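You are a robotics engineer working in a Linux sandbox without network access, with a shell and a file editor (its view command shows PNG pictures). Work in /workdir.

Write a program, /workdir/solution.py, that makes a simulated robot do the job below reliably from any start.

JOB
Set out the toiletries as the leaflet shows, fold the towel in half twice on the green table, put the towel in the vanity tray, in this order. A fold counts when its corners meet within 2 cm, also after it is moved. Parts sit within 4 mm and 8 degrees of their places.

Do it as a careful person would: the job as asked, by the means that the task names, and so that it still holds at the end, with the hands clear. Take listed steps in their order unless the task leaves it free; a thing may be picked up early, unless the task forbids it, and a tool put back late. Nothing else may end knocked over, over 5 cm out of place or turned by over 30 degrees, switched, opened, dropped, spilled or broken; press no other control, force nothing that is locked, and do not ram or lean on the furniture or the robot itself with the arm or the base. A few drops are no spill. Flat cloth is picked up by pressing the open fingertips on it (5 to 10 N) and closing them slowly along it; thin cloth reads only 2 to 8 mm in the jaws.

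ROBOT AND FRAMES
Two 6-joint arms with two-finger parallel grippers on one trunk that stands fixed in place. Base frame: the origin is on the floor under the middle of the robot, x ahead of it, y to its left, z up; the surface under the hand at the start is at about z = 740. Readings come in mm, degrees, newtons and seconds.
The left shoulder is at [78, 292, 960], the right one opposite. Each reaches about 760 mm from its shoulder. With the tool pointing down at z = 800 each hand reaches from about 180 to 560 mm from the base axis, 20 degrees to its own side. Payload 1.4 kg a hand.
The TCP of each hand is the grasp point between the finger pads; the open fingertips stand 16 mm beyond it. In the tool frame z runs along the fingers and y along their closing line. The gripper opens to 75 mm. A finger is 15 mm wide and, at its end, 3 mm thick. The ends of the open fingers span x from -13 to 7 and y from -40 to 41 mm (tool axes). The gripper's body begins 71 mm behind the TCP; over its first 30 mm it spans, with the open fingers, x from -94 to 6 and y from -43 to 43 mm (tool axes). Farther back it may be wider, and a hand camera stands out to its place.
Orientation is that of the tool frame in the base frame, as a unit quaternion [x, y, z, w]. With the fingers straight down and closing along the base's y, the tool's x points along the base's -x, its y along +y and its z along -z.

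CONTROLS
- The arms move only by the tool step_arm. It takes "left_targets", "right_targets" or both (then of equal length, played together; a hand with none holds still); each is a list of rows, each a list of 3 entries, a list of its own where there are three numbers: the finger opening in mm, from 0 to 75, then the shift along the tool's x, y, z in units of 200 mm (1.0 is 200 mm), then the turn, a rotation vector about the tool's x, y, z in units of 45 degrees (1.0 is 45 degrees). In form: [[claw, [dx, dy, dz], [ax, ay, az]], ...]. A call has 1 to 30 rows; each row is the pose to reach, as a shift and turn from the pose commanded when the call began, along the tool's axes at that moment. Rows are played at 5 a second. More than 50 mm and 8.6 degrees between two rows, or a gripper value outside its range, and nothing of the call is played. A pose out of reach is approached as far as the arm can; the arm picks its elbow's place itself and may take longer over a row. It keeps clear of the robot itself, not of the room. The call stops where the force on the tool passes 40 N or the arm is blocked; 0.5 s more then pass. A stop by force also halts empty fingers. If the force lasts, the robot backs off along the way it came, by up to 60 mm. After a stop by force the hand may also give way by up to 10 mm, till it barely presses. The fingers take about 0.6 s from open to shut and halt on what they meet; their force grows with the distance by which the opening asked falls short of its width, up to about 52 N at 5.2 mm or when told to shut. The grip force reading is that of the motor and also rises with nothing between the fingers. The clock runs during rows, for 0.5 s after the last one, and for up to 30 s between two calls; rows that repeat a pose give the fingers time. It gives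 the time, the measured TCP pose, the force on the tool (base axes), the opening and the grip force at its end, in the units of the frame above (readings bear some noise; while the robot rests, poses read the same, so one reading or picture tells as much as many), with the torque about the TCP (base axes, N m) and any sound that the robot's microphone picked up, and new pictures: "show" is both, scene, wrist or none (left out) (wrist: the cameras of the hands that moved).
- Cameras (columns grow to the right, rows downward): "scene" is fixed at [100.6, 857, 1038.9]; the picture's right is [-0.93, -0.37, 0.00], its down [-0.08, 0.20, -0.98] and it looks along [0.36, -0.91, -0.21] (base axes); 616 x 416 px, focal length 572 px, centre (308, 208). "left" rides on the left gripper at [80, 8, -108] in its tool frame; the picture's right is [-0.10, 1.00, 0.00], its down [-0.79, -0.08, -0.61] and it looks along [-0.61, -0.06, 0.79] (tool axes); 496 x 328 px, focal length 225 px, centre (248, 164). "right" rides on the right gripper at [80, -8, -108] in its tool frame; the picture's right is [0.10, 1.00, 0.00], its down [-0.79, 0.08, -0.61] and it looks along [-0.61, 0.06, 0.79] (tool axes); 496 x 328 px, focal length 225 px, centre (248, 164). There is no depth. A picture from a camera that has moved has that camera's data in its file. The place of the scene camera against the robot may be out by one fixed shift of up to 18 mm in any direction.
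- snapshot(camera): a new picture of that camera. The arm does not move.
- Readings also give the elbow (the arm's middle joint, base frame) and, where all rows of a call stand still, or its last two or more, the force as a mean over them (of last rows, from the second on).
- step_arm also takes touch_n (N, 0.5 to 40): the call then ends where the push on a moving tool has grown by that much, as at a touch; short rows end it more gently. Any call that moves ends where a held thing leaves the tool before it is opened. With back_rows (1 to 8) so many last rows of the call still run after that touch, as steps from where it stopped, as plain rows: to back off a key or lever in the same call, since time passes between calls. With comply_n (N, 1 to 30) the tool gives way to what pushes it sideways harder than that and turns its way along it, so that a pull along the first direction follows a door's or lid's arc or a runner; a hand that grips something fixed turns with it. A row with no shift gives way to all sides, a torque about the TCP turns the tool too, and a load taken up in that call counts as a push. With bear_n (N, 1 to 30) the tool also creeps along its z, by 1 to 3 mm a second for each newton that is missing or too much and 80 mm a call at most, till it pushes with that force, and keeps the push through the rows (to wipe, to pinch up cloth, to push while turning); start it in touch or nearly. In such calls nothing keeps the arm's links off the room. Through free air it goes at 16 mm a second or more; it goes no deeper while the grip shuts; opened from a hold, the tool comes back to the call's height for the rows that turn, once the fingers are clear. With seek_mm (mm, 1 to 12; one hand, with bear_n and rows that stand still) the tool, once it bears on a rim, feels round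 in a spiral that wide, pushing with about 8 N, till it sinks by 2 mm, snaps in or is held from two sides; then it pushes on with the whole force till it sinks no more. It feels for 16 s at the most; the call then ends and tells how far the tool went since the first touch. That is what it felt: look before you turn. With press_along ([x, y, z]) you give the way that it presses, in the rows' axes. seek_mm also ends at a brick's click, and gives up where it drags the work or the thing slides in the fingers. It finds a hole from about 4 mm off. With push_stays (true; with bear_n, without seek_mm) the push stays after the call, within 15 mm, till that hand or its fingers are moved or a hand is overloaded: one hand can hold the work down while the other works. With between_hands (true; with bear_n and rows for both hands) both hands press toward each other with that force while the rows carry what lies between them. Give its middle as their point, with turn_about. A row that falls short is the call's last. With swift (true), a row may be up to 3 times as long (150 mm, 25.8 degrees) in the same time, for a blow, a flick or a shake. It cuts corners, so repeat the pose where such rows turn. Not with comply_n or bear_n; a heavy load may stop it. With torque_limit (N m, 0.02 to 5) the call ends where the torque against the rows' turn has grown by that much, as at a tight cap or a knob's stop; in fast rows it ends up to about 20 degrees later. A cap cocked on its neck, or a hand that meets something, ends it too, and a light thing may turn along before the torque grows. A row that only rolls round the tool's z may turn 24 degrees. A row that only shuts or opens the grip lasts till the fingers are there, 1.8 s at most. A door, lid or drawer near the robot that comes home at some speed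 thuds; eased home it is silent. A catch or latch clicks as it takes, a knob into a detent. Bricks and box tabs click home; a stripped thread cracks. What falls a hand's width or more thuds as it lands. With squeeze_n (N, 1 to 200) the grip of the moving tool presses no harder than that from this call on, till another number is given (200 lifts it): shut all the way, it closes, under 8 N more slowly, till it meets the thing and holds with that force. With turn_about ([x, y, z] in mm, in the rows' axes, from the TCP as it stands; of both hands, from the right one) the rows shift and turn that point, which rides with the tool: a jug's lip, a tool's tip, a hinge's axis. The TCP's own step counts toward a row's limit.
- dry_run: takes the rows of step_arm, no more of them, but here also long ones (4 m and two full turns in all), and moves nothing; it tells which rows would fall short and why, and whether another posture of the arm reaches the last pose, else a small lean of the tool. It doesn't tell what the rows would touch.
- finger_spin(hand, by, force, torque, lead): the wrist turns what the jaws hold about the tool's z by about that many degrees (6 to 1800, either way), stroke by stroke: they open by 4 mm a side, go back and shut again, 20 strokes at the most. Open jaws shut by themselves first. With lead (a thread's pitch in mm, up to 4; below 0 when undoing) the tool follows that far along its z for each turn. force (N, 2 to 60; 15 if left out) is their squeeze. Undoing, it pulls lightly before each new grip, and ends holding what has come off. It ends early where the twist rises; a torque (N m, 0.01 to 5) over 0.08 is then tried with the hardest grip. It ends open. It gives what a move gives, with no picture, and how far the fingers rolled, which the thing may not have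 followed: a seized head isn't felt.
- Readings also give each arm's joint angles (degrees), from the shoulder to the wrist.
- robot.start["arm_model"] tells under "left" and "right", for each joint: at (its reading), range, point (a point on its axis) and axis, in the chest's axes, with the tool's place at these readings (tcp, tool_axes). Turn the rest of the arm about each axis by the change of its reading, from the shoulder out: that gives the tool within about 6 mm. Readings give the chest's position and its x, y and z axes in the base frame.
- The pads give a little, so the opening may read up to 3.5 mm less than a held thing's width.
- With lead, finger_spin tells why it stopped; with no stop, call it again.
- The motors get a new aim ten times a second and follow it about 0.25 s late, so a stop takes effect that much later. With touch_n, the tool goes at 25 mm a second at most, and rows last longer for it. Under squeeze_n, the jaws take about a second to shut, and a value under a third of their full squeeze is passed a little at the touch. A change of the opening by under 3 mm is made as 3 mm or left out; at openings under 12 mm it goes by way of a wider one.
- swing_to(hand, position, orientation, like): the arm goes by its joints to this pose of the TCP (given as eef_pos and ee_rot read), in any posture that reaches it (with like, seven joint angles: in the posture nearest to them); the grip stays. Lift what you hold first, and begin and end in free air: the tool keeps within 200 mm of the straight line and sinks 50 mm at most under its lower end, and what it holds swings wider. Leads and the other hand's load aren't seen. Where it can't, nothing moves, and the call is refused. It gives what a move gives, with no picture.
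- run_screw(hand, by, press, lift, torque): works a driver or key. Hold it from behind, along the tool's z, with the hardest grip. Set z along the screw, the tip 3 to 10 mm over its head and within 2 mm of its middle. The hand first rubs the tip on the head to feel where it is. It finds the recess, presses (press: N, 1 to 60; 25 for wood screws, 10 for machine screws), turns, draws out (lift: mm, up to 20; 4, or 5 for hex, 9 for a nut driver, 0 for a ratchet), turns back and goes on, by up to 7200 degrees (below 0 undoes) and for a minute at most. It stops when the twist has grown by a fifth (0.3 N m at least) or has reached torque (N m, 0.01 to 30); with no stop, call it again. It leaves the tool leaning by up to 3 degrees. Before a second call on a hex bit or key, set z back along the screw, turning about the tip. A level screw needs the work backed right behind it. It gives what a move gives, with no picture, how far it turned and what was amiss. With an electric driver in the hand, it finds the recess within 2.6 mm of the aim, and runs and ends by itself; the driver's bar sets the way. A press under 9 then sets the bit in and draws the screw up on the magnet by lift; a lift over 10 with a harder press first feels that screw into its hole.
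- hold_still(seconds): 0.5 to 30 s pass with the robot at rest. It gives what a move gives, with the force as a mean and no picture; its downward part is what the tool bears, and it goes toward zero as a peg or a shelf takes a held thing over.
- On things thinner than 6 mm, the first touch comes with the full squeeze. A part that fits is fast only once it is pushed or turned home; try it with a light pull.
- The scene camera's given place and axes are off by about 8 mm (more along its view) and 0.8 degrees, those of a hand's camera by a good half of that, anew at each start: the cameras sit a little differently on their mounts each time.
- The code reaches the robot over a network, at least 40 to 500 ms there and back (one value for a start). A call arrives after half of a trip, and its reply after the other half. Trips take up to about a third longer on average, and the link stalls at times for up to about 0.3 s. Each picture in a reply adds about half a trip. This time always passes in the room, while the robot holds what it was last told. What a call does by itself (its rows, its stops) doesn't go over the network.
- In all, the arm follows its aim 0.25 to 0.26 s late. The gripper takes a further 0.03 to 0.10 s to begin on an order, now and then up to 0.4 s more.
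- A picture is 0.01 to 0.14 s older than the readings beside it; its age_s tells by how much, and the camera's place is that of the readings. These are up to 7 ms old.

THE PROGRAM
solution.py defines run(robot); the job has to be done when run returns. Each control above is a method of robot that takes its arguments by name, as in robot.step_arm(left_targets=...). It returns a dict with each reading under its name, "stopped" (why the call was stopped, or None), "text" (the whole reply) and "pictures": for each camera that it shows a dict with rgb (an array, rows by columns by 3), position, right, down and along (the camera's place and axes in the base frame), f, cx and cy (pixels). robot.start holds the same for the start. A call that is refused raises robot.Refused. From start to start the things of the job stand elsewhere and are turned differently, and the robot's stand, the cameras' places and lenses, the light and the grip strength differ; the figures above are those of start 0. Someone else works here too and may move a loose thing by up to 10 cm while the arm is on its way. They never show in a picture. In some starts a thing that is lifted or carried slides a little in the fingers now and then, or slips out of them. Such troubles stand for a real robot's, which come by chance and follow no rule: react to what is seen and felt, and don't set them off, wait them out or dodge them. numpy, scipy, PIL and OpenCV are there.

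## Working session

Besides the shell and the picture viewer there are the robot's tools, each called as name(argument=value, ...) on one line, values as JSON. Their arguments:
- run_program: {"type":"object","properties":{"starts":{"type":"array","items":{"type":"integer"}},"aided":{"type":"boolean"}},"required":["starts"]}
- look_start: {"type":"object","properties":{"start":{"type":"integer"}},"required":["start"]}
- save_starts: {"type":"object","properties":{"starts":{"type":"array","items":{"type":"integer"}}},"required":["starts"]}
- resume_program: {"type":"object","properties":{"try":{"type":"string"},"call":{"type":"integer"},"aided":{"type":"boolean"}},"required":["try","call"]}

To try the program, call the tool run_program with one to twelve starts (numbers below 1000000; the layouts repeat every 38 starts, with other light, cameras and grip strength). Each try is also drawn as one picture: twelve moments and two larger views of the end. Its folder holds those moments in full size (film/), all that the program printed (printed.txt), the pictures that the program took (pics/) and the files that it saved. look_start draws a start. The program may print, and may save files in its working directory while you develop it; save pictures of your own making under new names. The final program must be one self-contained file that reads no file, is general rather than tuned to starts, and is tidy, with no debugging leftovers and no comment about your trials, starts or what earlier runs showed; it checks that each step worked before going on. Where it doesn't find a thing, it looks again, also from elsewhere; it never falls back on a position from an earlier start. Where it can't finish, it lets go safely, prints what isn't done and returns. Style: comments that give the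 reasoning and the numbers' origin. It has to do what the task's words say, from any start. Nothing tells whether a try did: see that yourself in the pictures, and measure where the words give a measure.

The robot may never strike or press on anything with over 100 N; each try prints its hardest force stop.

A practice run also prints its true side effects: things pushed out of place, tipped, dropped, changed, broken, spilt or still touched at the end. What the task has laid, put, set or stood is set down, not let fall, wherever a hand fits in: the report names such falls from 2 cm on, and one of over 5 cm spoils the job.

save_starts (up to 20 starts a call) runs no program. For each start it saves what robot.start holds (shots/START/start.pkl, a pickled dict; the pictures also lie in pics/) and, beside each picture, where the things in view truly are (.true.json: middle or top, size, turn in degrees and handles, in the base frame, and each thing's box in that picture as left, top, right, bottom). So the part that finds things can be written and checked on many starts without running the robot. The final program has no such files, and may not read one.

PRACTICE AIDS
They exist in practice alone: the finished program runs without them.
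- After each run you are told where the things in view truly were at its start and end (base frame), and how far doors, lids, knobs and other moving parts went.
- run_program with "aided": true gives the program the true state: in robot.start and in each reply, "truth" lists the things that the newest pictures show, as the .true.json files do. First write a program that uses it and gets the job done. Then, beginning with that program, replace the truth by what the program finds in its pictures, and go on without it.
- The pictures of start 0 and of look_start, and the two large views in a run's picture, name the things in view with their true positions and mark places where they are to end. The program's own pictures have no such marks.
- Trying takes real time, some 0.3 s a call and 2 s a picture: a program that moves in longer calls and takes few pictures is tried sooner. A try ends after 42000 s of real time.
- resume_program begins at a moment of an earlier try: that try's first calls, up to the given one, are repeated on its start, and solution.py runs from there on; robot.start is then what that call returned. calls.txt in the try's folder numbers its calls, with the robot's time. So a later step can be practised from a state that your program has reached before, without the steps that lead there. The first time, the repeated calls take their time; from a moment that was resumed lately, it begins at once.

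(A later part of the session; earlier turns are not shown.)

```bash
cd /workdir && ls && wc -l src/*.py && cat build.py && cat src/60_towel.py
```

```text
an1.py
an2.py
both.py
build.py
ck0.py
col0.py
col1.py
col2.py
col3.pkl
col3.py
col4.py
col5.py
col6.pkl
col6.py
col7.py
dr0.py
ed.py
exp
fr0.pkl
fr0.py
fr1.py
fr2.py
it0.py
it1.py
it2.py
it3.py
it4.pkl
it4.py
it5.py
it6.py
it7.py
it8.py
it9.py
kin.py
ks.py
lay.py
mont.py
nf.sh
pics
pl0.py
pl1.py
pl2.py
pl3.py
pl4.py
rg0.py
rg1.py
rm0.py
rp.py
runs
shots
shots.py
si0.py
solution.py
src
st0.py
start0
summ.py
t1.py
t2.py
tip0.py
tip1.py
tr0.py
tr1.pkl
tr1.py
tr2.pkl
tr2.py
tr3.py
tr4.py
v
    93 src/00_head.py
   314 src/10_arm.py
    86 src/20_view.py
   289 src/30_tray.py
   199 src/40_room.py
   170 src/50_items.py
   359 src/55_setout.py
   622 src/60_towel.py
    27 src/70_run.py
   161 src/dev.py
  2320 total
"""build.py [exp file] | build.py final"""
import sys,glob
arg=sys.argv[1] if len(sys.argv)>1 else None
src=''.join(open(f).read() for f in sorted(glob.glob('/workdir/src/[0-9]*.py')))
if arg=='final':
    src=''.join(l for l in src.splitlines(True) if not l.rstrip().endswith('#dbg')).rstrip()+'\n'
else:
    if arg: src+=open(arg).read()
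    src+=open('/workdir/src/dev.py').read()
compile(src,'solution.py','exec')
open('/workdir/solution.py','w').write(src)
# ---------------------------------------------------------------- the towel

# The towel's outline as the hand cameras measure it: flat, folded once, and twice with its bulging crease.
SIZE, STRIP, PACKET = np.array([[395.0, 277.0], [395.0, 143.0], [214.0, 148.0]])
CLOTH, PRESSED = 5.5, 3.5  # a layer's thickness, loose and under a fingertip
PINCH = np.array([2.0, 0.0, TIP])  # where the shut fingertips meet the table (tool axes)
HEM = 22.0  # an edge is held this far from its corners: a finger's width and some room for error
HANG = 265.0  # the towel's width, less what is between the fingers

# Ways to pinch the cloth: how far inside the edge the inner finger comes down, the opening, and how many layers lie
# under the inner and the outer finger. With less depth an edge slides out; with more, a loop is drawn in beside it.
Grip = namedtuple("Grip", "depth jaws inner outer")
SHEET, DOUBLE, CREASE, TOP_LAYER = Grip(23, 43, 1, 0), Grip(30, 50, 2, 0), Grip(38, 58, 4, 0), Grip(66, 36, 2, 2)


class Undone(Failure):
    """A fold is not good, so the towel has to be opened again."""


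def strain(arm, points, nearest, farthest):
    """A cost for working outside these distances from the shoulder, or close to the robot's plinth."""
    radius, plinth = norm((points - arm.base)[..., :2]), norm(np.maximum(points - PLINTH, 0))
    return (np.maximum(nearest - radius, 0) ** 2 / 100 + np.maximum(radius - farthest, 0) ** 2 / 400
            + np.maximum(75 - plinth, 0) ** 2 / 8)


class Outline:
    """The towel as seen from above: what no picture shows to be bare table."""

    def __init__(self, room, views, around, in_tray=False):
        self.views, self.chart = views, Chart(around[:2] - 420, around[:2] + 420, 2.0)
        cells = at(self.chart.cells, TRAY_TOP if in_tray else TABLE_Z + CLOTH)
        seen = sum(view.sample(view.free, cells) > 0.9 for view in views)
        bare = sum(view.sample(view.table(4) | (in_tray & view.wood()), cells) > 0.5 for view in views)
        rest = (bare <= 0.3 * seen) & (room.chart.read(room.table if in_tray else room.bare, cells) > 3)
        rest &= room.tray.to_own(cells)[..., 1] > BAY_MIDDLE[1] - BAY_HALF[1] - 10
        self.mask = largest(ndimage.binary_opening(rest & (seen > 0), np.ones((13, 13))))
        self.mask = ndimage.binary_dilation(self.mask, iterations=30,
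                                            mask=ndimage.binary_opening(rest & (seen > 0), iterations=1))
        self.mask = ndimage.binary_fill_holes(self.mask)
        self.points = cells[self.mask]
        self.middle = self.points.mean(0)
        self.cover = len(self.points) * self.chart.step ** 2 / SIZE.prod()
        ring = max(cv2.findContours(self.mask.astype(np.uint8), cv2.RETR_EXTERNAL, cv2.CHAIN_APPROX_NONE)[0], key=len)
        ring = ndimage.gaussian_filter1d(cells[ring[:, 0, 1], ring[:, 0, 0]], 1.2, axis=0, mode="wrap")
        way = np.r_[0, np.cumsum(norm(np.diff(ring, axis=0)))]
        # The rim runs anticlockwise in steps of 4 mm.
        self.rim = rim = between(ring, np.interp(np.arange(0, way[-1], 4), way, np.arange(len(way))))
        self.normals = np.cross(unit(np.roll(rim, -2, 0) - np.roll(rim, 2, 0)), UP)
        self.bends = wrap(bearing(np.roll(rim, -9, 0) - np.roll(rim, -2, 0))
                          - bearing(np.roll(rim, 2, 0) - np.roll(rim, 9, 0)))

    def frame(self, size):
        """The rectangle of this size that holds the outline and shares most edge with it: corners, anticlockwise
        and starting with a long side."""
        shifts, best = np.arange(-120, 121, 2.0), []
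        for yaw in np.arange(0, 180, 1.5):
            axes = turn(yaw * UP)[:, :2]
            own = ((self.rim - self.middle) @ axes)[..., None] - shifts
            out = np.abs(own) - size[:, None] / 2
            facing = np.sign(own) * (self.normals @ axes)[..., None] > 0.96
            score = (facing / (1 + (out / 6) ** 2) - np.clip(out - 6, 0, 20) / 10).sum(0) - 0.1 * np.abs(shifts)
            best.append((score.max(1).sum(), yaw, *shifts[score.argmax(1)]))
        _, yaw, *shift = max(best)
        return self.middle + (shift + size / 2 * [[-1, -1], [1, -1], [1, 1], [-1, 1]]) @ turn(yaw * UP)[:, :2].T

    def girth(self, point, way):
        """The mean width of a band of 60 mm that crosses the towel at a point with this bearing."""
        return (np.abs((self.points - point) @ heading(way + 90)) < 30).sum() * self.chart.step ** 2 / 60


def best_match(view, probes, signs):
    """Of sets of points that should show cloth (sign 1) or what it lies on (-1), the index of the one that does so best."""
    cloth = cv2.GaussianBlur(view.free * np.where(view.table(4) | view.wood(), -1.0, 1.0), (0, 0), 1.0)
    scores = view.sample(cloth, probes) @ signs
    best = np.unravel_index(scores.argmax(), scores.shape)
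    view.score = scores[best] / len(signs), view.sample(view.free, probes[best]).mean()  #dbg
    if scores[best] < 0.55 * max(view.sample(view.free, probes[best]).sum(), 0.6 * len(signs)):
        note("  no match", np.array(view.score))  #dbg
        raise Failure("the towel's edge is not where it should be")
    return best


def sharpen_corner(view, corner, inward):
    """Where a square corner of cloth on the bare table lies, from a guess of it and of its diagonal's bearing."""
    leg = grid(np.arange(8, 60, 6), [-5, -3, -1, 1, 3, 5]).reshape(-1, 2)
    probes, signs = at(np.r_[leg, leg[:, ::-1]], 0.0), np.tile(np.sign(leg[:, 1]), 2)
    for step, count in ((2.5, 20), (0.6, 5)):
        places = at(corner[:2] + grid(*[step * np.arange(-count, count + 1)] * 2).reshape(-1, 2), TABLE_Z + CLOTH / 2)
        yaws = inward + step * np.arange(-6, 7, 2)
        i, j = best_match(view, places[:, None, None] + probes @ turn(np.outer(45 - yaws, UP)), signs)
        corner, inward = places[i], yaws[j]
    note("  corner", view.arm.name, corner, inward, np.array(view.score))  #dbg
    return corner


def sharpen_edge(view, point, inward):
    """Where an edge of cloth on the bare table lies, from a guess of a point of it and the bearing across it."""
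    probes = at(grid([-7, -5, -3, -1, 1, 3, 5, 7], np.arange(-24, 25, 6)).reshape(-1, 2), CLOTH)
    places = point + np.outer(np.arange(-35, 35, 0.5), heading(inward))
    return places[best_match(view, places[:, None] + probes @ turn(-inward * UP), np.sign(probes[:, 0]))]


def top_inset(view, corner, inward, layers):
    """How far the top layer's corner lies inside this corner of the outline. Seen from outside, each layer's edge
    is a step from dark to bright; the innermost step along either side is the top layer's."""
    depths = np.arange(-4.0, 50)
    leg = at(grid(np.arange(24, 52, 3), depths), 0.0)
    points = at(corner + np.array([leg, leg[..., [1, 0, 2]]]) @ turn((45 - inward) * UP), TABLE_Z + layers * CLOTH + 2)
    light = view.sample(np.log(cv2.GaussianBlur(view.light, (0, 0), 0.8) + 10), points)
    steps = ndimage.gaussian_filter(light, (0, 0.5, 1), (0, 0, 1)) - ndimage.gaussian_filter(light, (0, 0.5, 5), (0, 0, 1))
    sharp = (steps > 0.04) & (ndimage.minimum_filter1d(view.sample(view.free, points), 11) > 0.9)
    return norm(np.median((sharp * depths).max(2), 1))


def line(left, right, depth=0.0):
    """The middle of a line that far inside an edge with these ends, and the bearing across it."""
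    inward = bearing(left - right) - 90
    return at((left + right) / 2, TABLE_Z) + depth * heading(inward), inward


def over(point, inward, *steps):
    """Stations for a hold, from steps (forth, up, tilt) that count from a point."""
    return [(point + forth * heading(inward) + up * UP, inward, *tilt) for forth, up, *tilt in steps]


class Hold:
    """One or both hands on an edge of the towel. They are led by a point on the line that they grip and by the
    bearing `inward`, across the edge, in which the cloth lay from it at first."""

    def __init__(self, room, grip, places, *stations):
        """`places` tells how far to the left of the point each arm grips. Of the two ways in which a hand can be
        turned, it takes the one that suits all stations (point, inward)."""
        self.room, self.body, self.grip, self.places, self.hung = room, room.body, grip, places, False
        self.tilt = np.degrees(np.arcsin((grip.inner - grip.outer) * PRESSED / grip.jaws))  # both fingertips then bear
        self.sags, self.pitches = dict.fromkeys(places, 0.0), {}
        self.turns = {arm: min((90, -90), key=lambda side: max(
            abs(wrap(inward + side - bearing(self.spot(arm, point, inward) - arm.base))) for point, inward in stations))
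            for arm in places}

    def spot(self, arm, point, inward):
        return point + self.places[arm] * heading(inward + 90) + self.sags[arm] * UP

    def pose(self, arm, point, inward, tilt=0.0, gap=0.0):
        """The hand's place, axes and pitch along the edge. A tilt of the fingers toward `inward` only bends the
        cloth, while any other turn twists it. Open fingers keep exactly to the tilt."""
        leans = [0] if gap else np.arange(-80, 81, 8)
        off, pitch, lean = grid([-16, -8, 0, 8, 16], np.arange(-20, 61, 5), leans).reshape(-1, 3).T
        R = turn(np.outer(-self.tilt - tilt - lean, heading(inward + 90))) @ tool(inward + self.turns[arm] + off, pitch)
        p = self.spot(arm, point, inward) - R @ PINCH
        twist = 1.5 * np.abs(pitch - self.pitches[arm]) if self.pitches else 0.7 * np.abs(pitch)
        for elbow in (58, 42, 0) if point[2] < TABLE_Z + 70 else (0,):  # a nearly straight arm is hard to steer
            best = self.room.best_pose(arm, p, R, 2 * np.abs(off) + 0.6 * np.abs(lean) + twist, gap, ["arms"], 5.0, elbow)
            if best is not None:
                self.info = (off[best], pitch[best], lean[best])  #dbg
                return p[best], R[best], pitch[best]
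        raise Failure("a part of the towel is out of reach")

    def reaches(self, stations):
        try:
            return all(self.pose(arm, *station) for station in stations for arm in self.places)
        except Failure:
            return False

    def hover(self, point, inward):
        """Open the hands over their places and look."""
        for arm in self.places:
            p, R, _ = self.pose(arm, point - self.grip.jaws / 2 * heading(inward), inward, gap=self.grip.jaws)
            self.room.travel(arm, p + 75 * UP, R)
            self.body.grip(arm, self.grip.jaws, squeeze_n=200)
        return [self.body.look(arm) for arm in self.places]

    def pinch(self, point, inward):
        """The inner finger holds the cloth down while the outer one sweeps the edge up against it."""
        jaws, height = self.grip.jaws, self.grip.inner * PRESSED
        across = heading(inward) * np.cos(np.radians(self.tilt)) + UP * np.sin(np.radians(self.tilt))
        poses = {arm: self.pose(arm, point + height * UP, inward, gap=jaws) for arm in self.places}
        self.body.move_all({arm: [(p - jaws / 2 * across + z * UP, R) for z in (35, 2)]
                            for arm, (p, R, _) in poses.items()}, speed=70)
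        gaps = np.r_[jaws, np.linspace(jaws, 0, 18), 0, 0]
        for _ in range(4):
            try:
                self.body.track({arm: (arm.solve(p - gaps[:, None] / 2 * across, R, arm.q)[0], gaps)
                                 for arm, (p, R, _) in poses.items()}, press=5.0)
                break
            except Slipped:  # the cloth gives way between the pads as it rises: go on from there
                opening = max(arm.opening for arm in poses)
                gaps = np.r_[opening, opening, gaps[gaps < opening], 0]
        for arm, (p, _, pitch) in poses.items():  # an arm that reaches far is truly lower than it reads
            self.sags[arm], self.pitches[arm] = arm.pose()[0][2] - p[2] + height, pitch
            note("  pinch", arm.name, (arm.pose()[0] - p) @ turn(inward * UP), "gap", arm.opening, arm.force, "pitch", pitch)  #dbg
        self.check()

    def check(self):
        if min(arm.opening for arm in self.places) < 1.2:
            raise Slipped("the towel is not in the fingers")

    def lead(self, stations, speed=100.0):
        """Go through (point, inward) or (point, inward, tilt)."""
        self.body.move_all({arm: [self.pose(arm, *station)[:2] for station in stations] for arm in self.places}, speed)
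        for arm in self.places: note("  led", arm.name, (arm.pose()[0] - self.pose(arm, *stations[-1])[0]) @ turn(stations[-1][1] * UP), np.array(self.info), "gap", arm.opening)  #dbg
        self.check()

    def let_go(self, outward, share=1.0):
        """Open toward the side on which the edge is to fall, or by a share of that where there is little room, and rise."""
        poses, way, self.places = {arm: arm.pose() for arm in self.places}, share * heading(outward), {}
        self.body.move_all({arm: [(p + 4 * UP + 12 * way, R, 24), (p + 22 * UP + 25 * way, R, 24 + 20 * share)]
                            for arm, (p, R) in poses.items()}, speed=25)
        self.body.move_all({arm: [(p + 85 * UP + 25 * way, R)] for arm, (p, R) in poses.items()})


class Towel:
    """Spreads the towel, folds it and brings it into the tray. It lies to the left of the tray, so the left arm does
    what takes one hand."""

    def __init__(self, room):
        self.room, self.body, self.arm = room, room.body, room.body.left
        hidden = (room.bare > 10) & (room.seen > 1) & (room.green <= 0.2 * room.seen)
        self.middle = at(room.chart.cells.reshape(-1, 2)[room.chart.depth(hidden).argmax()], TABLE_Z)
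        self.folds, self.creased, self.hold, self.site = 0, False, None, None
        self.axis = None  # once it is folded twice, the bearing from the second crease to the open end

    def put_away(self):
        """Take the steps in turn. Each begins with a look at what the one before has left."""
< truncated lines 317-453 >
....can_take(ends):
                note("SPREAD", ends)  #dbg
                return ends
            # The part of the near side that is a plain edge, short of anything tucked under at its ends.
            way = unit(ends[0] - ends[1])
            along = (outline.rim - ends[1])[norm(np.cross(outline.rim - ends[1], way)) < 12] @ way
            inner = ends[1] + np.outer([along.max(initial=0) - 45, along.min(initial=SIZE[0]) + 45], way)
            try:
                if len(tired) > 1 and outline.cover > 0.8 and len(along) > 60 and self.can_take(inner):
                    widest = 0.0
                    self.shake_out(inner)
                elif len(tired) > 5 or self.creased:
                    widest, plucks = 0.0, plucks + 1
                    self.pluck(outline, plucks - 1)
                else:
                    mark(start, (0, 255, 255), "%.0f" % worth, to=end)  #dbg
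                    tired, self.middle = tired + [unit(end - start)], corners.mean(0) + 0.7 * (end - start)
                    self.slide(at(np.linspace(start, end, 3), TABLE_Z + 3))
            except Failure as failure:  #dbg
                note("spread:", failure); self.set_down()  #dbg
            except Failure:
                self.set_down()
        raise Undone("the towel could not be spread out")

    def slide(self, points, turned=0.0, gap=26.0):
        """Lay the fingertips lightly on the cloth and take it along through these points, turning it so far."""
        arm, pitch, turns = self.arm, np.arange(0, 76, 4), np.linspace(-turned / 2, turned / 2, len(points))
        for off in (0, 15, -15, 30, -30, 50, -50):
            poses = []
            for point, yaw in zip(points, bearing(points.mean(0) - arm.base) + off + turns):
                R = tool(yaw, pitch)
                best = self.room.best_pose(arm, point - R @ PINCH, R, pitch, gap, margin=6.0, elbow=36)
                poses += [] if best is None else [(point - R[best] @ PINCH, R[best])]
            if len(poses) == len(points):
                break
        else:
            raise Failure("a part of the towel is out of reach")
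        p, R = poses[0]
        self.room.travel(arm, p + 90 * UP, R)
        self.body.move(arm, (p + 60 * UP, R, gap), (p, R), speed=90)
        self.body.move(arm, *poses[1:], speed=90, press=2.0)
        note("  slid", arm.pose()[0] - poses[-1][0], arm.force)  #dbg
        p, R = arm.pose()
        self.body.move(arm, (at(p, TABLE_Z + 120), R))

    def span(self, length, shift=0.0):
        """The hands' places for a hold near both ends of an edge."""
        return {self.body.left: shift + length / 2 - HEM, self.body.right: shift - length / 2 + HEM}

    def two_handed(self, ends):
        return Hold(self.room, SHEET, self.span(norm(ends[0] - ends[1])), line(*ends), self.site)

    def can_take(self, ends):
        """Whether both hands get at the ends of an edge, with some room for error."""
        point, inward = line(*ends, SHEET.depth - 8)
        stations = [(point + 15 * way, inward, 0.0, SHEET.jaws) for way in heading(inward + np.arange(0, 360, 90))]
        return self.room.chart.read(self.room.bare, ends).min() > 18 and self.two_handed(ends).reaches(stations)

    def hang(self, point, inward, forth):
        """Lift the gripped edge until the towel hangs free, and bring it so far ahead of the site."""
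        site, ahead = self.site
        self.hold.lead(over(point, inward, (5, 40), (40, 150)))
        self.hold.hung, self.creased = True, False
        start, end = point + 40 * heading(inward), site + forth * heading(ahead)
        self.hold.lead([(start + part * (end - start) + (HANG + 45) * UP, inward + part * wrap(ahead - inward))
                        for part in np.linspace(0, 1, 4)])
        tw(self, "hanging", "scene")  #dbg

    def lay_out(self, *taken):
        """Lay the towel down flat while drawing it toward the robot; if it has just been taken, hang it up first."""
        for forth in range(290, 160, -20):
            stations = over(*self.site, (forth, HANG + 18), (forth - 60, HANG - 26), (forth - HANG + 10, 45), (forth - HANG - 25, 14))
            if self.hold.reaches(stations):
                break
        note("forth", forth)  #dbg
        if taken:
            self.hang(*taken, forth)
        self.middle = self.site[0] + (forth - 150) * heading(self.site[1])
        self.hold.lead(stations, speed=70)
        tw(self, "laid out", "scene")  #dbg
        self.hold.let_go(self.site[1] + 180)

    def shake_out(self, ends):
        """Lift the towel by a part of its edge, so that whatever is tucked under falls out."""
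        self.hold, taken = self.two_handed(ends), line(*ends, SHEET.depth)
        self.hold.hover(*taken)
        self.hold.pinch(*taken)
        tw(self, "taken")  #dbg
        self.lay_out(*taken)

    def pluck(self, outline, number):
        """Lift the towel by its top layer at a corner of the outline, another one each time, so that it falls open."""
        peaks = np.flatnonzero(outline.bends == ndimage.maximum_filter1d(outline.bends, 31, mode="wrap"))
        points = at(outline.rim[peaks] - TOP_LAYER.depth * outline.normals[peaks], TABLE_Z)
        # Folding leaves the towel's own corners at the near left.
        cost = (strain(self.arm, points, 260, 480) + np.maximum(70 - outline.bends[peaks], 0)
                - 15 * outline.normals[peaks] @ heading(self.site[1] + 150))
        best = np.argsort(cost)[number % min(3, len(peaks))]
        inward = bearing(-outline.normals[peaks[best]])
        for deeper in (0, 14, -10, 28):
            taken = points[best] + deeper * heading(inward), inward
            self.set_down()
            self.hold = Hold(self.room, TOP_LAYER, {self.arm: 0.0}, taken, self.site)
            self.hold.hover(*taken)
            self.hold.pinch(*taken)
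            if self.arm.opening < 5.2:  # a loop of one layer; that of two reads about 8
                break
        tw(self, "plucked", "left")  #dbg
        self.hold.places[self.arm] = 120.0
        self.lay_out(taken[0] - 120 * heading(inward + 90), inward)

    def set_down(self):
        """After a mishap, put down what is still in the hands, and lift them."""
        hold = self.hold
        if hold and hold.places and hold.hung:
            with suppress(Failure):
                for arm in [arm for arm in hold.places if arm.opening < 1.2]:
                    del hold.places[arm]
                    self.room.park(arm)
                if hold.places:
                    self.lay_out()
        if hold and hold.places:
            for arm in [arm for arm in hold.places if arm.opening > 1.2 and arm.gap == 0]:
                p, R = arm.pose()
                with suppress(Failure):
                    self.body.move(arm, (at(p, min(p[2], self.room.tray.ground(p) + 40)), R), speed=60)
            hold.let_go(0.0, 0.0)
        self.body.lift_hands()

    def first_fold(self):
        """Hang the towel from both hands by a long side, lay its lower half down away from the robot, and bring
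        the upper half back over it."""
        site, ahead = self.site = self.choose_site()

        def aim(views, ends):
            ends = [sharpen_corner(view, end, line(*ends)[1] + side) for view, end, side in zip(views, ends, (-45, 45))]
            if abs(norm(ends[0] - ends[1]) - SIZE[0]) > 22:
                raise Failure("the towel's corners are not where they should be")
            return ends

        ends = self.spread()
        self.hold = hold = self.two_handed(ends)
        ends = aim(hold.hover(*line(*ends, SHEET.depth)), ends)
        hold.places = self.span(norm(ends[0] - ends[1]))
        tw(self, "hover")  #dbg
        hold.pinch(*line(*ends, SHEET.depth))
        tw(self, "pinched", "left", "right")  #dbg
        taut = SIZE[0] + 6  # the soft arms give by about that much
        hold.places = self.span(taut)
        self.hang(*line(*ends, SHEET.depth), -20)
        self.middle = site + STRIP[1] / 2 * heading(ahead)
        # The hands are on their way forth when the lower edge touches, so that it cannot tuck under.
        hold.lead(over(site, ahead, (-15, HANG + 18), (8, HANG - 4), (42, HANG - 26), (170, 115)), speed=70)
        hold.lead(over(site, ahead, (138, 105), (90, 96), (55, 72)), speed=70)
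        ends = aim([self.body.look(arm) for arm in hold.places], site + np.outer([0.5, -0.5], SIZE[0] * heading(ahead + 90)))
        # The second fold makes the inner layer some 18 mm too long (pi times the thickness). Share that between its ends.
        hold.places = self.span(taut, 9.0)
        tw(self, "coming back", "scene")  #dbg
        hold.lead(over(*line(*ends), (24, 35), (14, 2 * CLOTH)), speed=40)  # 14 mm of the edge are in the fingers
        tw(self, "down")  #dbg
        hold.let_go(line(*ends)[1] + 180)
        tw(self, "FOLD1", "scene")  #dbg
        self.creased = True

    def inspect(self, corner, inward, layers):
        """Look closely at a corner from outside. Returns its place, if its layers meet."""
        off, pitch = grid(np.arange(-40, 41, 10), np.arange(-10, 41, 5)).reshape(-1, 2).T
        R = tool(inward + off, pitch)
        p = corner - R @ (self.arm.mount()[0] + 200 * np.array([-0.29, 0.0, 0.96]))
        best = self.room.best_pose(self.arm, p, R, 0.5 * np.abs(off) + np.abs(pitch - 25), 0.0)
        if best is not None:
            self.room.travel(self.arm, p[best], R[best], (TABLE_Z + 90, CRUISE))
        view = (best is None and self.room.look_at(self.arm, corner, 250)) or self.body.look(self.arm)
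        corner = sharpen_corner(view, corner, inward)
        note("  inset", layers, top_inset(view, corner, inward, layers), best is not None)  #dbg
        if top_inset(view, corner, inward, layers) > 20:
            raise Undone("the towel's corners do not meet")
        return at(corner, TABLE_Z)

    def second_fold(self):
        """Turn the strip's right end over onto its left end, so that the new crease faces the tray."""
        outline, depth = self.survey(), DOUBLE.depth
        left, right = self.near_side(outline.frame(STRIP))
        inward = bearing(left - right)
        # A layer that overshoots the other by 18 mm makes the strip 9 mm wider.
        widths = [outline.girth(end + step * heading(inward), inward - 90) for end, step in ((left, -42), (right, 42))]
        note("  widths", np.array(widths))  #dbg
        tw(self, "strip")  #dbg
        if np.abs(np.array(widths) - SIZE[1] / 2).max() > 9:
            raise Undone("the first fold is askew")
        left, right = self.inspect(left, inward - 135, 2), self.inspect(right, inward - 45, 2)
        inward = bearing(left - right)
        left, right = left + 66 * heading(inward - 90), right + 66 * heading(inward - 90)  # the middles of the ends
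        self.hold = hold = Hold(self.room, DOUBLE, {self.arm: 0.0}, (right, inward), (left, inward))
        right = sharpen_edge(hold.hover(right + depth * heading(inward), inward)[0], right, inward)
        hold.pinch(right + depth * heading(inward), inward)
        tw(self, "pinched", "left")  #dbg
        radius = SIZE[0] / 2 - depth  # the arc stays lower than that, so that it does not pull at the half that lies
        arc = [(-7 - (radius - 7) * np.cos(a), 7 * a + 0.8 * radius * np.sin(a), -hold.tilt * min(a / 2, 1))
               for a in np.radians(np.arange(20, 161, 20))]
        hold.lead(over((left + right) / 2, inward, *arc), speed=70)
        left = sharpen_edge(self.body.look(self.arm), left, inward + 180)
        tw(self, "over")  #dbg
        hold.lead(over(left, inward, (-depth, 40, -hold.tilt), (-depth, 20, -hold.tilt)), speed=40)
        tw(self, "down", "left")  #dbg
        hold.let_go(inward)
        tw(self, "FOLD2", "scene")  #dbg
        self.middle, self.axis = left - SIZE[0] / 4 * heading(inward), inward

    def find_packet(self):
        """Find the twice folded towel. Returns its length and width, and its rim in the tray's frame."""
        outline = self.survey(330, in_tray=True)
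        corners = outline.frame(PACKET)
        self.axis += wrap(bearing(corners[1] - corners[0]) - self.axis, 180)
        own = (outline.rim - outline.middle) @ turn(self.axis * UP)
        self.middle = at(outline.middle + turn(self.axis * UP) @ (own.min(0) + own.max(0)) / 2, TABLE_Z)
        note("packet", self.room.tray.to_own(self.middle), self.axis, np.ptp(own, axis=0))  #dbg
        return np.ptp(own, axis=0)[:2], self.room.tray.to_own(outline.rim)

    def stow(self):
        """Slide the packet up to the tray and draw it in over the rim by its crease. It is never hung up, since that
        shifts its layers."""
        room = self.room
        size, rim = self.find_packet()
        if rim[:, 1].min() > TRAY_HALF[1]:
            if np.abs(size - PACKET).max() > 30:
                raise Undone("the second fold is askew")
            self.inspect(self.middle + turn(self.axis * UP) @ at(size / 2, 0.0), self.axis - 135, 4)
            room.look_at_tray()
            room.make_way(self.arm)
        tray = room.tray
        arm, last = room.nearer_arm(tray.to_room(at(BAY_MIDDLE, 0.0))), tray.yaw + 90
        places = tray.to_room([[x, 295, TABLE_Z] for x in (-40, -55, -70, -85)])
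        stage = places[np.maximum(norm((places - arm.base)[:, :2]), 650).argmin()]
        if rim[:, 1].min() > TRAY_HALF[1]:  # under two fingers set wide, it follows 92 % of the hand's turn
            self.slide(at(np.linspace(self.middle, stage, 3), TABLE_Z + 4 * PRESSED), wrap(last - self.axis) / 0.92, 70.0)
            self.middle, self.axis = stage, last
            size, rim = self.find_packet()
            pk(self, "STAGED")  #dbg
        if rim[:, 1].max() > TRAY_HALF[1] + 10:
            room.make_way(arm)
            # The drag ends with the crease against the bay's far wall.
            inward, end = self.axis, tray.to_room([-38, -41, TRAY_FLOOR])
            crease = self.middle - size[0] / 2 * heading(inward)
            crease[2] = tray.ground(crease)
            self.hold = hold = Hold(room, CREASE, {arm: 0.0}, (crease, inward), (end, last))
            step = CREASE.depth * heading(inward)
            point = sharpen_edge(hold.hover(crease + step, inward)[0], crease, inward) + step
            hold.pinch(point, inward)
            pk(self, "pinched", arm.name)  #dbg
            # The hand leans away from the toiletries as it comes down.
            stations = over(point, inward, (-8, 30), (-30, 50)) + over(end, last, (120, 60, -15), (60, 42, -25), (0, 22, -30))
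            hold.lead(stations if crease[2] == TABLE_Z else stations[::4], speed=60)
            pk(self, "laid", "scene", arm.name)  #dbg
            hold.let_go(last + 180, 0.4)
            self.middle, self.axis = end + 70 * heading(last), last
            size, rim = self.find_packet()
        pk(self, "STOWED", "scene")  #dbg
        if (np.abs(rim[:, :2]) > TRAY_HALF + 10).any():
            raise Failure("the towel is not all in the tray")
```

```bash
cd /workdir && cat src/70_run.py src/dev.py si0.py nf.sh
```

```text
# ---------------------------------------------------------------- the job

def run(robot):
    body, to_do = Body(robot), ["set out the toiletries", "fold the towel twice and put it in the tray"]
    keep(body=body)  #dbg
    try:
        tray, views = calibrate(body)
        room = Room(body, tray, views)
        towel = Towel(room)
        keep(tray=tray, room=room, towel=towel)  #dbg
        toiletries = Toiletries(room, views, towel)
        toiletries.set_out()
        note("SETOUT")  #dbg
        del to_do[0]
        towel.put_away()
        to_do = ["make sure that the toiletries are still in their wells"]
        toiletries.set_out(toiletries.take_stock(toiletries.items))
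        to_do = ["draw the hands back"]
        room.park(*body.arms)
        note("DONE")  #dbg
    except (Failure, robot.Refused) as failure:
        note(_tb.format_exc())  #dbg
        print("Stopped, since %s. Not done: %s." % (failure, "; ".join(to_do)))
        with suppress(Failure, robot.Refused):  # each step puts down what it holds when it fails
            for arm in body.arms:
                body.grip(arm, min(arm.opening + 20, OPEN))
            body.lift_hands()

# ======== development only
import pickle as _pickle, time as _time, traceback as _tb, zlib as _zlib
_LOG = []; _NOTES = []; _T = {}
def note(*a):
    s = ' '.join(np.array2string(x, precision=1 if np.abs(x).max(initial=0) > 30 else 2, suppress_small=True, max_line_width=400).replace('\n', '') if isinstance(x, np.ndarray) else ('%.2f' % x if isinstance(x, (float, np.floating)) else str(x)) for x in a)
    _NOTES.append('[%d] %s' % (len(_LOG) - 1, s))
def truth(name):
    return _T.get(name)
def _keep(r):
    r = dict(r)
    for t in r.get('truth') or []:
        _T[t['name'] + ('_top' if 'top' in t else '')] = t
    r['pictures'] = {k: dict(v, rgb=cv2.imencode('.png', v['rgb'])[1]) for k, v in r.get('pictures', {}).items()}
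    return r
class _Logged:
    def __init__(s, robot):
        s._r = robot; s.start = robot.start; s.Refused = robot.Refused; _LOG.append(('start', {}, _keep(robot.start)))
    def __getattr__(s, n):
        def f(**k):
            _snap()
            try: r = getattr(s._r, n)(**k)
            except s.Refused as e:
                _LOG.append((n, k, str(e))); note('REFUSED', n, str(e)); raise
            _LOG.append((n, k, _keep(r)))
            extra = [x + ': ' + str(r[x]) for x in r if not x.startswith(('left_', 'right_', 'chest', 'left joints', 'right joints')) and x not in ('stopped', 'text', 'time_s', 'truth', 'pictures', 'taken')]
            if extra: note('   >>', n, *extra)
            return r
        return f
_run = run
def run(robot):
    t = _time.time(); c = _time.process_time()
    try: _run(_Logged(robot))
    except Exception:
        note(_tb.format_exc()); print(_tb.format_exc()[-300:])
    note('real', _time.time() - t, 'cpu', _time.process_time() - c)
    _dump_state(); _pickle.dump(_LOG, open('log.pkl', 'wb')); open('notes.txt', 'w').write('\n'.join(_NOTES) + '\n')

def _unpack(r):
    return dict(r, pictures={k: dict(v, rgb=cv2.imdecode(v['rgb'], 1)) for k, v in r['pictures'].items()})
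class _Replay:
    class Refused(Exception): pass
    def __init__(s, d): s.L = _pickle.load(open('/workdir/runs/%s/log.pkl' % d, 'rb')); s.i = 0; s.start = _unpack(s.L[0][2])
    def __getattr__(s, n):
        def f(**k):
            s.i += 1; assert s.L[s.i][0] == n
            if isinstance(s.L[s.i][2], str): raise s.Refused(s.L[s.i][2])
            _LOG.append(s.L[s.i]); _keep(dict(s.L[s.i][2], pictures={}))
            return _unpack(s.L[s.i][2])
        return f
def mine(tray, p):
    """true base coordinates -> the program's frame"""
    t = truth('vanity tray_top')
    return tray.to_room((np.array(p) - at(t['top'], 0)) @ turn((t['yaw'] + 90) * UP) + [0, 34, 0])
_KEPT = {}; _SNAPS = {}
def keep(**k): _KEPT.update(k)
def _snap():
    import copy
    if 'body' in _KEPT: _SNAPS[len(_LOG) - 1] = [copy.deepcopy(a.__dict__) for a in _KEPT['body'].arms]
def _dump_state():
    _snap()
    _pickle.dump((_SNAPS, {k: (type(v).__name__, {a: b for a, b in v.__dict__.items() if isinstance(b, (np.ndarray, float, int, str, bool, np.floating))}) for k, v in _KEPT.items() if k != 'body'}), open('state.pkl', 'wb'))
def resume(robot, d, call):
    """body and kept objects as they were after that call of that try"""
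    snaps, objs = _pickle.load(open('/workdir/runs/%s/state.pkl' % d, 'rb'))
    L = _pickle.load(open('/workdir/runs/%s/log.pkl' % d, 'rb'))
    del _LOG[:]; _T.clear()
    for e in L[:call + 1]:
        _LOG.append(e if len(_LOG) == 0 or isinstance(e[2], str) else (e[0], e[1], dict(e[2], pictures={})))
        if not isinstance(e[2], str): _keep(dict(e[2], pictures={}))
    body = Body.__new__(Body); body.robot = robot; body.arms = []
    for s in snaps[call]:
        a = Arm.__new__(Arm); a.__dict__.update(s); a.read(robot.start); body.arms.append(a)
    body.left, body.right = body.arms
    out = {}
    for k, (c, s) in objs.items():
        o = globals()[c].__new__(globals()[c]); o.__dict__.update(s); out[k] = o
    keep(body=body, **out)
    return body, out
def ortho(views, cells, z=745.):
    ims = []
    for v in views:
        m = v.project(at(cells, z)).astype(np.float32)
        ims.append(cv2.remap(v.rgb * v.free[..., None], m, None, cv2.INTER_LINEAR))
    ims = np.array(ims); w = (ims[..., 1:2] > 5) * ims[..., 1:2] ** 2
    return (ims * w).sum(0) / (w.sum(0) + 1e-6)
def corners_true(tray):
    t = truth('towel')
    return mine(tray, t['own_corners']) if t and truth('vanity tray_top') else np.zeros((0, 3))
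_SHOTS = []
def shot(room, o):
    """picture of the work area in the tray's frame, 2 mm a pixel"""
    cells = room.tray.to_room(at(grid(np.arange(300, -300, -2.), np.arange(880, -100, -2.)), 745.))
    im = np.clip(ortho(o.views, cells) * [0.83, 1, 0.85], 0, 255).astype(np.uint8)
    cs = cv2.findContours((o.chart.read(o.mask, cells) > .5).astype(np.uint8), cv2.RETR_LIST, cv2.CHAIN_APPROX_NONE)[0]
    for c in cs: im[c[::4, 0, 1], c[::4, 0, 0]] = (0, 0, 255)
    _SHOTS.append([len(_LOG) - 1, im, room.tray])
    C = corners_true(room.tray)
    for i, c in enumerate(C): mark(c, (255, 0, 0), '%d:%d' % (i, c[2] - 740))
    cv2.putText(im, '%d %.2f' % (len(_LOG) - 1, o.cover), (4, 14), 0, 0.5, (255, 255, 0))
    note('shot', len(o.views), 'cover', o.cover, C.round(), truth('towel') and truth('towel')['lies_open'])
    _save_shot()
def _px(p):
    o = _SHOTS[-1][2].to_own(at(p, 0.)); return (int(round((880 - o[1]) / 2)), int(round((300 - o[0]) / 2)))
def _save_shot(): cv2.imwrite('shot%04d.png' % _SHOTS[-1][0], _SHOTS[-1][1][..., ::-1])
def mark(p, colour=(255, 255, 0), text='', to=None):
    if not _SHOTS: return
    im = _SHOTS[-1][1]; cv2.circle(im, _px(p), 2, colour, -1)
    if to is not None: cv2.line(im, _px(p), _px(to), colour, 1)
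    if text: cv2.putText(im, text, (_px(p)[0] + 3, _px(p)[1] - 3), 0, 0.35, colour)
    _save_shot()
def prepare(robot):
    body = Body(robot); keep(body=body)
    tray, views = calibrate(body)
    room = Room(body, tray, views); keep(tray=tray, room=room)
    room.park(body.right)
    return room
def resume_room(robot, d, call):
    body, K = resume(robot, d, call); room = K['room']; room.body = body; room.tray = K['tray']; room.things = {}
    for (kind, name), seat in zip([(Bottle, "lotion"), (Bottle, "mouthwash"), (Bottle, "bath gel"), (Carton, "dental kit"), (Soap, "soap")], SEATS):
        room.things[name] = kind(name, seat).balls(room.tray.to_room(seat), room.tray.axes)
    room.chart = Chart([-400, -850], [1300, 1300], 5.0)
    return room
def st(room, tag, *cams):
    for c in cams or ('scene',): room.body.robot.snapshot(camera=c)
    L = room.body.left; t = truth('towel')
    note(tag, corners_true(room.tray).round(), t['lies_open'], t['top_z'], 'gap', L.opening, 'tips', L.pose()[0] + L.pose()[1] @ PINCH)
    return corners_true(room.tray)
_NAMES = {'lotion': 'lotion bottle', 'mouthwash': 'mouthwash bottle', 'bath gel': 'bath gel bottle', 'dental kit': 'dental kit', 'soap': 'wrapped soap'}
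def off_truth(tray, item, foot, axes):
    """centre minus true centre, yaw minus true yaw, true tilt"""
    t = truth(_NAMES[item.name])
    if not t or not truth('vanity tray_top'): return np.zeros(0)
    return np.r_[foot + item.height / 2 * axes[:, 2] - mine(tray, t['centre']), 0 if item.round else wrap(bearing(axes[:, 1]) - t['yaw'], 180), t['tilt']].round(1)

def tw(T, tag, *cams):
    """true corners in the site's frame; a packet's corners against its first, in its own axes"""
    for c in cams: T.body.robot.snapshot(camera=c)
    C = corners_true(T.room.tray)
    if not len(C): return
    own = lambda p: (p - T.site[0]) @ turn(T.site[1] * UP)
    tips = [own(a.pose()[0] + a.pose()[1] @ PINCH).round().astype(int).tolist() for a in T.body.arms if a.gap == 0 and a.opening > 0.5]
    D = norm((C[:, None] - C)[..., :2])[np.triu_indices(4, 1)]
    P = own(C)
    if D.max() < 80: P[1:] -= P[0]; D = D[[D.argmax()]]
    note(tag, str(P.round().astype(int).tolist()).replace(' ', ''), 'tips' * bool(tips), str(tips or '').replace(' ', ''), 'D', D[D < 80].round().astype(int).tolist())
def setup(robot, d, call):
    room = resume_room(robot, d, call)
    T = Towel(room); keep(towel=T)
    return T
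def pk(T, tag, *cams):
    """packet: centre, axis bearing, corners against the lowest in its own axes"""
    for c in cams: T.body.robot.snapshot(camera=c)
    t = truth('towel'); tray = T.room.tray
    C, Q, M = corners_true(tray), mine(tray, t['corners']), mine(tray, t['centre'])
    i = norm((Q - C.mean(0))[:, :2]).argmin(); Q = np.roll(Q, -i, 0)
    a, b = Q[0] - Q[1] + Q[3] - Q[2], Q[0] - Q[3] + Q[1] - Q[2]
    if norm(a) < norm(b): a, b = b, a
    P = (C - C[0]) @ turn(bearing(a) * UP)
    note(tag, 'mid', tray.to_own(M)[:2].round(), 'axis %d %d' % (bearing(a), bearing(b)), 'size %d %d' % (norm(a) / 2, norm(b) / 2), 'top', t['top_z'], 'z0 %d' % (C[0, 2] - 740), str(P[1:].round().astype(int).tolist()).replace(' ', ''), 'D %d' % norm((C[:, None] - C)[..., :2]).max())
    return M, bearing(a)
from rp import *
import time
for d in ['024_start34','022_start19','042_start36','042_start24','041_start12','041_start17']:
    try: room=room_of(d)
    except Exception as e: print(d,e); continue
    T=Towel(room); t=time.time()
    try: T.choose_site()
    except Failure as e: print(e)
    print(d,NOTES[-1:],time.time()-t)
f () 
{ 
    awk -F'[][]' -v a=$2 -v b=$3 '$2>=a && $2<=b' runs/$1/notes.txt | cut -c1-${4:-190}
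}
```

```bash
cd /workdir && sed -n 205,355p src/60_towel.py
```

```text
        """Open toward the side on which the edge is to fall, or by a share of that where there is little room, and rise."""
        poses, way, self.places = {arm: arm.pose() for arm in self.places}, share * heading(outward), {}
        self.body.move_all({arm: [(p + 4 * UP + 12 * way, R, 24), (p + 22 * UP + 25 * way, R, 24 + 20 * share)]
                            for arm, (p, R) in poses.items()}, speed=25)
        self.body.move_all({arm: [(p + 85 * UP + 25 * way, R)] for arm, (p, R) in poses.items()})


class Towel:
    """Spreads the towel, folds it and brings it into the tray. It lies to the left of the tray, so the left arm does
    what takes one hand."""

    def __init__(self, room):
        self.room, self.body, self.arm = room, room.body, room.body.left
        hidden = (room.bare > 10) & (room.seen > 1) & (room.green <= 0.2 * room.seen)
        self.middle = at(room.chart.cells.reshape(-1, 2)[room.chart.depth(hidden).argmax()], TABLE_Z)
        self.folds, self.creased, self.hold, self.site = 0, False, None, None
        self.axis = None  # once it is folded twice, the bearing from the second crease to the open end

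    def put_away(self):
        """Take the steps in turn. Each begins with a look at what the one before has left."""
        refolds = 0
        for _ in range(20):
            try:
                (self.first_fold, self.second_fold, self.stow)[self.folds]()
                if self.folds == 2:
                    return
                self.folds += 1
            except Failure as failure:
                note("FAILED", self.folds, failure)  #dbg
                self.set_down()
                if isinstance(failure, Undone):
                    self.folds, refolds = 0, refolds + 1
                if refolds > 3:
                    raise
        raise Failure("the towel could not be handled")

    def survey(self, distance=430, in_tray=False):
        """Take pictures until each part of the towel's surroundings shows in two of them."""
        arm = self.room.nearer_arm(self.middle) if in_tray else self.arm
        self.room.make_way(arm)
        if arm.gap:
            self.body.grip(arm, 0)
        views = [self.room.look_at(arm, self.middle, distance) or self.body.look(arm)]
        while True:
            outline = Outline(self.room, views, self.middle, in_tray)
            spots = (outline.rim + 25 * outline.normals)[::8]
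            lack = np.maximum(2 - sum(view.sample(view.free, spots) > 0.9 for view in views), 0)
            if len(views) > 5 or (lack.max() < 2 and lack.mean() < 0.2):
                break
            views.append(self.room.look_over(views[0], spots, lack ** 2))
        if self.room.tray_astray(views):
            self.room.look_at_tray()
            self.room.make_way(arm)
            outline = Outline(self.room, views, self.middle, in_tray)
        self.middle = outline.middle
        shot(self.room, outline)  #dbg
        return outline

    def draw_back(self):
        """Draw the heap away from the toiletries, in case it covers one."""
        start = at(self.survey().middle, TABLE_Z + 3)
        ends = start + 130 * heading(self.room.tray.yaw + np.array([90, 65, 115, 40]))
        self.slide(np.linspace(start, ends[self.within_reach(ends).argmax()], 3))

    def choose_site(self):
        """Where both hands fold best: the middle of the folded towel's open edge, and the bearing across it."""
        tray = self.room.tray
        x, y, yaw = grid(np.arange(-235, 40, 10), np.arange(300, 640, 10), np.arange(-50, 31, 5)).reshape(-1, 3).T
        places = tray.to_room(at(np.c_[x, y], TABLE_Z))
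        strip = at(np.array([[0, 1], [0, -1], [1, -1], [1, 1]]) * SIZE[::-1] / 2, 0.0)
        corners = places[:, None] + strip @ turn(np.outer(-yaw, UP))
        cost = (20 * self.off_table(corners, np.array([55, 55, 25, 25, 55, 40, 25, 40]))
                + strain(self.body.left, corners, 280, 450).sum(1)
                + strain(self.body.right, corners[:, 1:3], 280, np.array([440, 520])).sum(1))
        for i in np.argsort(cost)[:300:3]:
            site = places[i], yaw[i]
            if Hold(self.room, SHEET, self.span(SIZE[0], 15), site).reaches(over(*site, (-10, 11), (0, HANG + 45), (170, 115))):
                note("site", *site, tray.to_own(site[0]), cost[i], cost.min())  #dbg
                return site
        raise Failure("there is no room on the table to fold the towel")

    def off_table(self, corners, margin):
        marks = np.concatenate([corners, (corners + np.roll(corners, 1, -2)) / 2], -2)
        return (np.maximum(margin - self.room.chart.read(self.room.bare, marks), 0) ** 2 / 80).sum(-1)

    def awkwardness(self, corners):
        """For the two long sides of rectangles: how hard it is for both hands to take them by their ends."""
        left, right = corners[..., ::2, :], corners[..., 1::2, :]
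        askew = wrap(bearing(left - right) - 90 - self.site[1])
        return strain(self.body.left, left, 250, 470) + strain(self.body.right, right, 250, 530) + askew ** 2 / 200

    def misplacement(self, corners):
        """How badly rectangles lie: off the bare table, or where the arms work poorly."""
        return self.off_table(corners, 30) + 12 * np.sqrt(9 + self.awkwardness(corners).min(-1)) - 36

    def best_stroke(self, outline, corners, tired):
        """The straight stroke (from, to) that promises to open most of what the outline lacks of its frame."""
        ways, middle = heading(np.arange(0, 360, 15.0)), outline.middle
        lack = np.maximum((corners @ ways.T).max(0) - (outline.rim @ ways.T).max(0) - 6, 0)
        ends = (outline.rim @ ways.T).argmax(0)
        sharp = ndimage.maximum_filter1d(outline.bends, 5, mode="wrap")[ends] > 75
        inner = outline.points[outline.chart.depth(outline.mask)[outline.mask] > 20]
        inner = inner[self.within_reach(inner)]
        ahead, aside = (inner - middle) @ ways.T, (inner - middle) @ np.cross(ways, UP).T
        which = np.tile(np.repeat(np.arange(len(ways)), 5), 2)
        start = inner[np.repeat(np.r_[ahead.argmax(0), (ahead - np.abs(aside)).argmax(0)], 5)]
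        way = heading(bearing(start - middle) + np.tile([-50, -25, 0, 25, 50], 2 * len(ways)))
        pushed = np.maximum((outline.rim @ way.T).max(0) - (start * way).sum(1) - 50, 0)
        centre, turned, unrolled = np.tile(middle, (len(start), 1)), np.zeros(len(start)), 0.0
        best = (-np.inf, None, None)
        for length in np.arange(20, 341, 20.0):
            # A sheet dragged at one point turns as a body would whose radius of gyration is 130 mm.
            lever = start + (length - 10) * way - centre
            spin = np.cross(lever, 20 * way) / (130 ** 2 + norm(lever)[:, None] ** 2)
            shift = 20 * way - np.cross(spin, lever)
            centre, turned = centre + shift, turned + np.degrees(spin[:, 2])
            # What is tucked under at the trailing side sticks to the table and unrolls at half the speed.
            outward = heading(bearing(ways) + turned[:, None])
            moves = shift[:, None] + np.cross(spin[:, None], 180 * outward)
            back = -(moves * outward).sum(2)
            unrolled = unrolled + back / 2 * (back > 0.8 * norm(moves))
            gain = np.minimum(lack, np.maximum(unrolled - 15, 0)).sum(1) / 4
            gain += np.minimum(lack[which], length / 2) * np.where(sharp[which], 1.0, 0.2) * (pushed < 20)
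            gain *= np.prod([1 - 0.7 * np.maximum(way @ old, 0) ** 8 for old in tired] or [1], 0)
            after = centre[:, None] + (corners - middle) @ turn(turned[:, None] * UP).transpose(0, 2, 1)
            worth = gain - 0.5 * self.misplacement(after) - 0.2 * pushed - 0.02 * length
            worth[~self.within_reach(start + length * way)] = -np.inf
            i = worth.argmax()
            if worth[i] > best[0]:
                best = worth[i], start[i], start[i] + length * way[i]
                why = gain[i], self.misplacement(corners), self.misplacement(after)[i], pushed[i], turned[i]  #dbg
        note("stroke", np.array(why), "lack", lack.max())  #dbg
        return best[0] + 0.5 * self.misplacement(corners), best[1], best[2]

    def within_reach(self, points):
        radius = norm((points - self.arm.base)[..., :2])
        return (radius > 210) & (radius < 630) & (self.room.chart.read(self.room.bare, points) > 30)

    def near_side(self, corners):
        """The left and right end of a rectangle's handier long side."""
        return corners.reshape(2, 2, 3)[self.awkwardness(corners).argmin()]

    def spread(self):
        """Stroke the towel until it lies flat with a long side in reach, and return that side's ends. Where strokes
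        lead nowhere, lift it and lay it down anew. Tucks at the far side do no harm: they fall out when it hangs."""
        tired, widest, plucks = [], 0.0, 0
        for count in range(40):
            outline = self.survey()
            corners = outline.frame(SIZE)
            for a, b in zip(corners, np.roll(corners, 1, 0)): mark(a, (255, 255, 255), to=b)  #dbg
            ends = self.near_side(corners)
```

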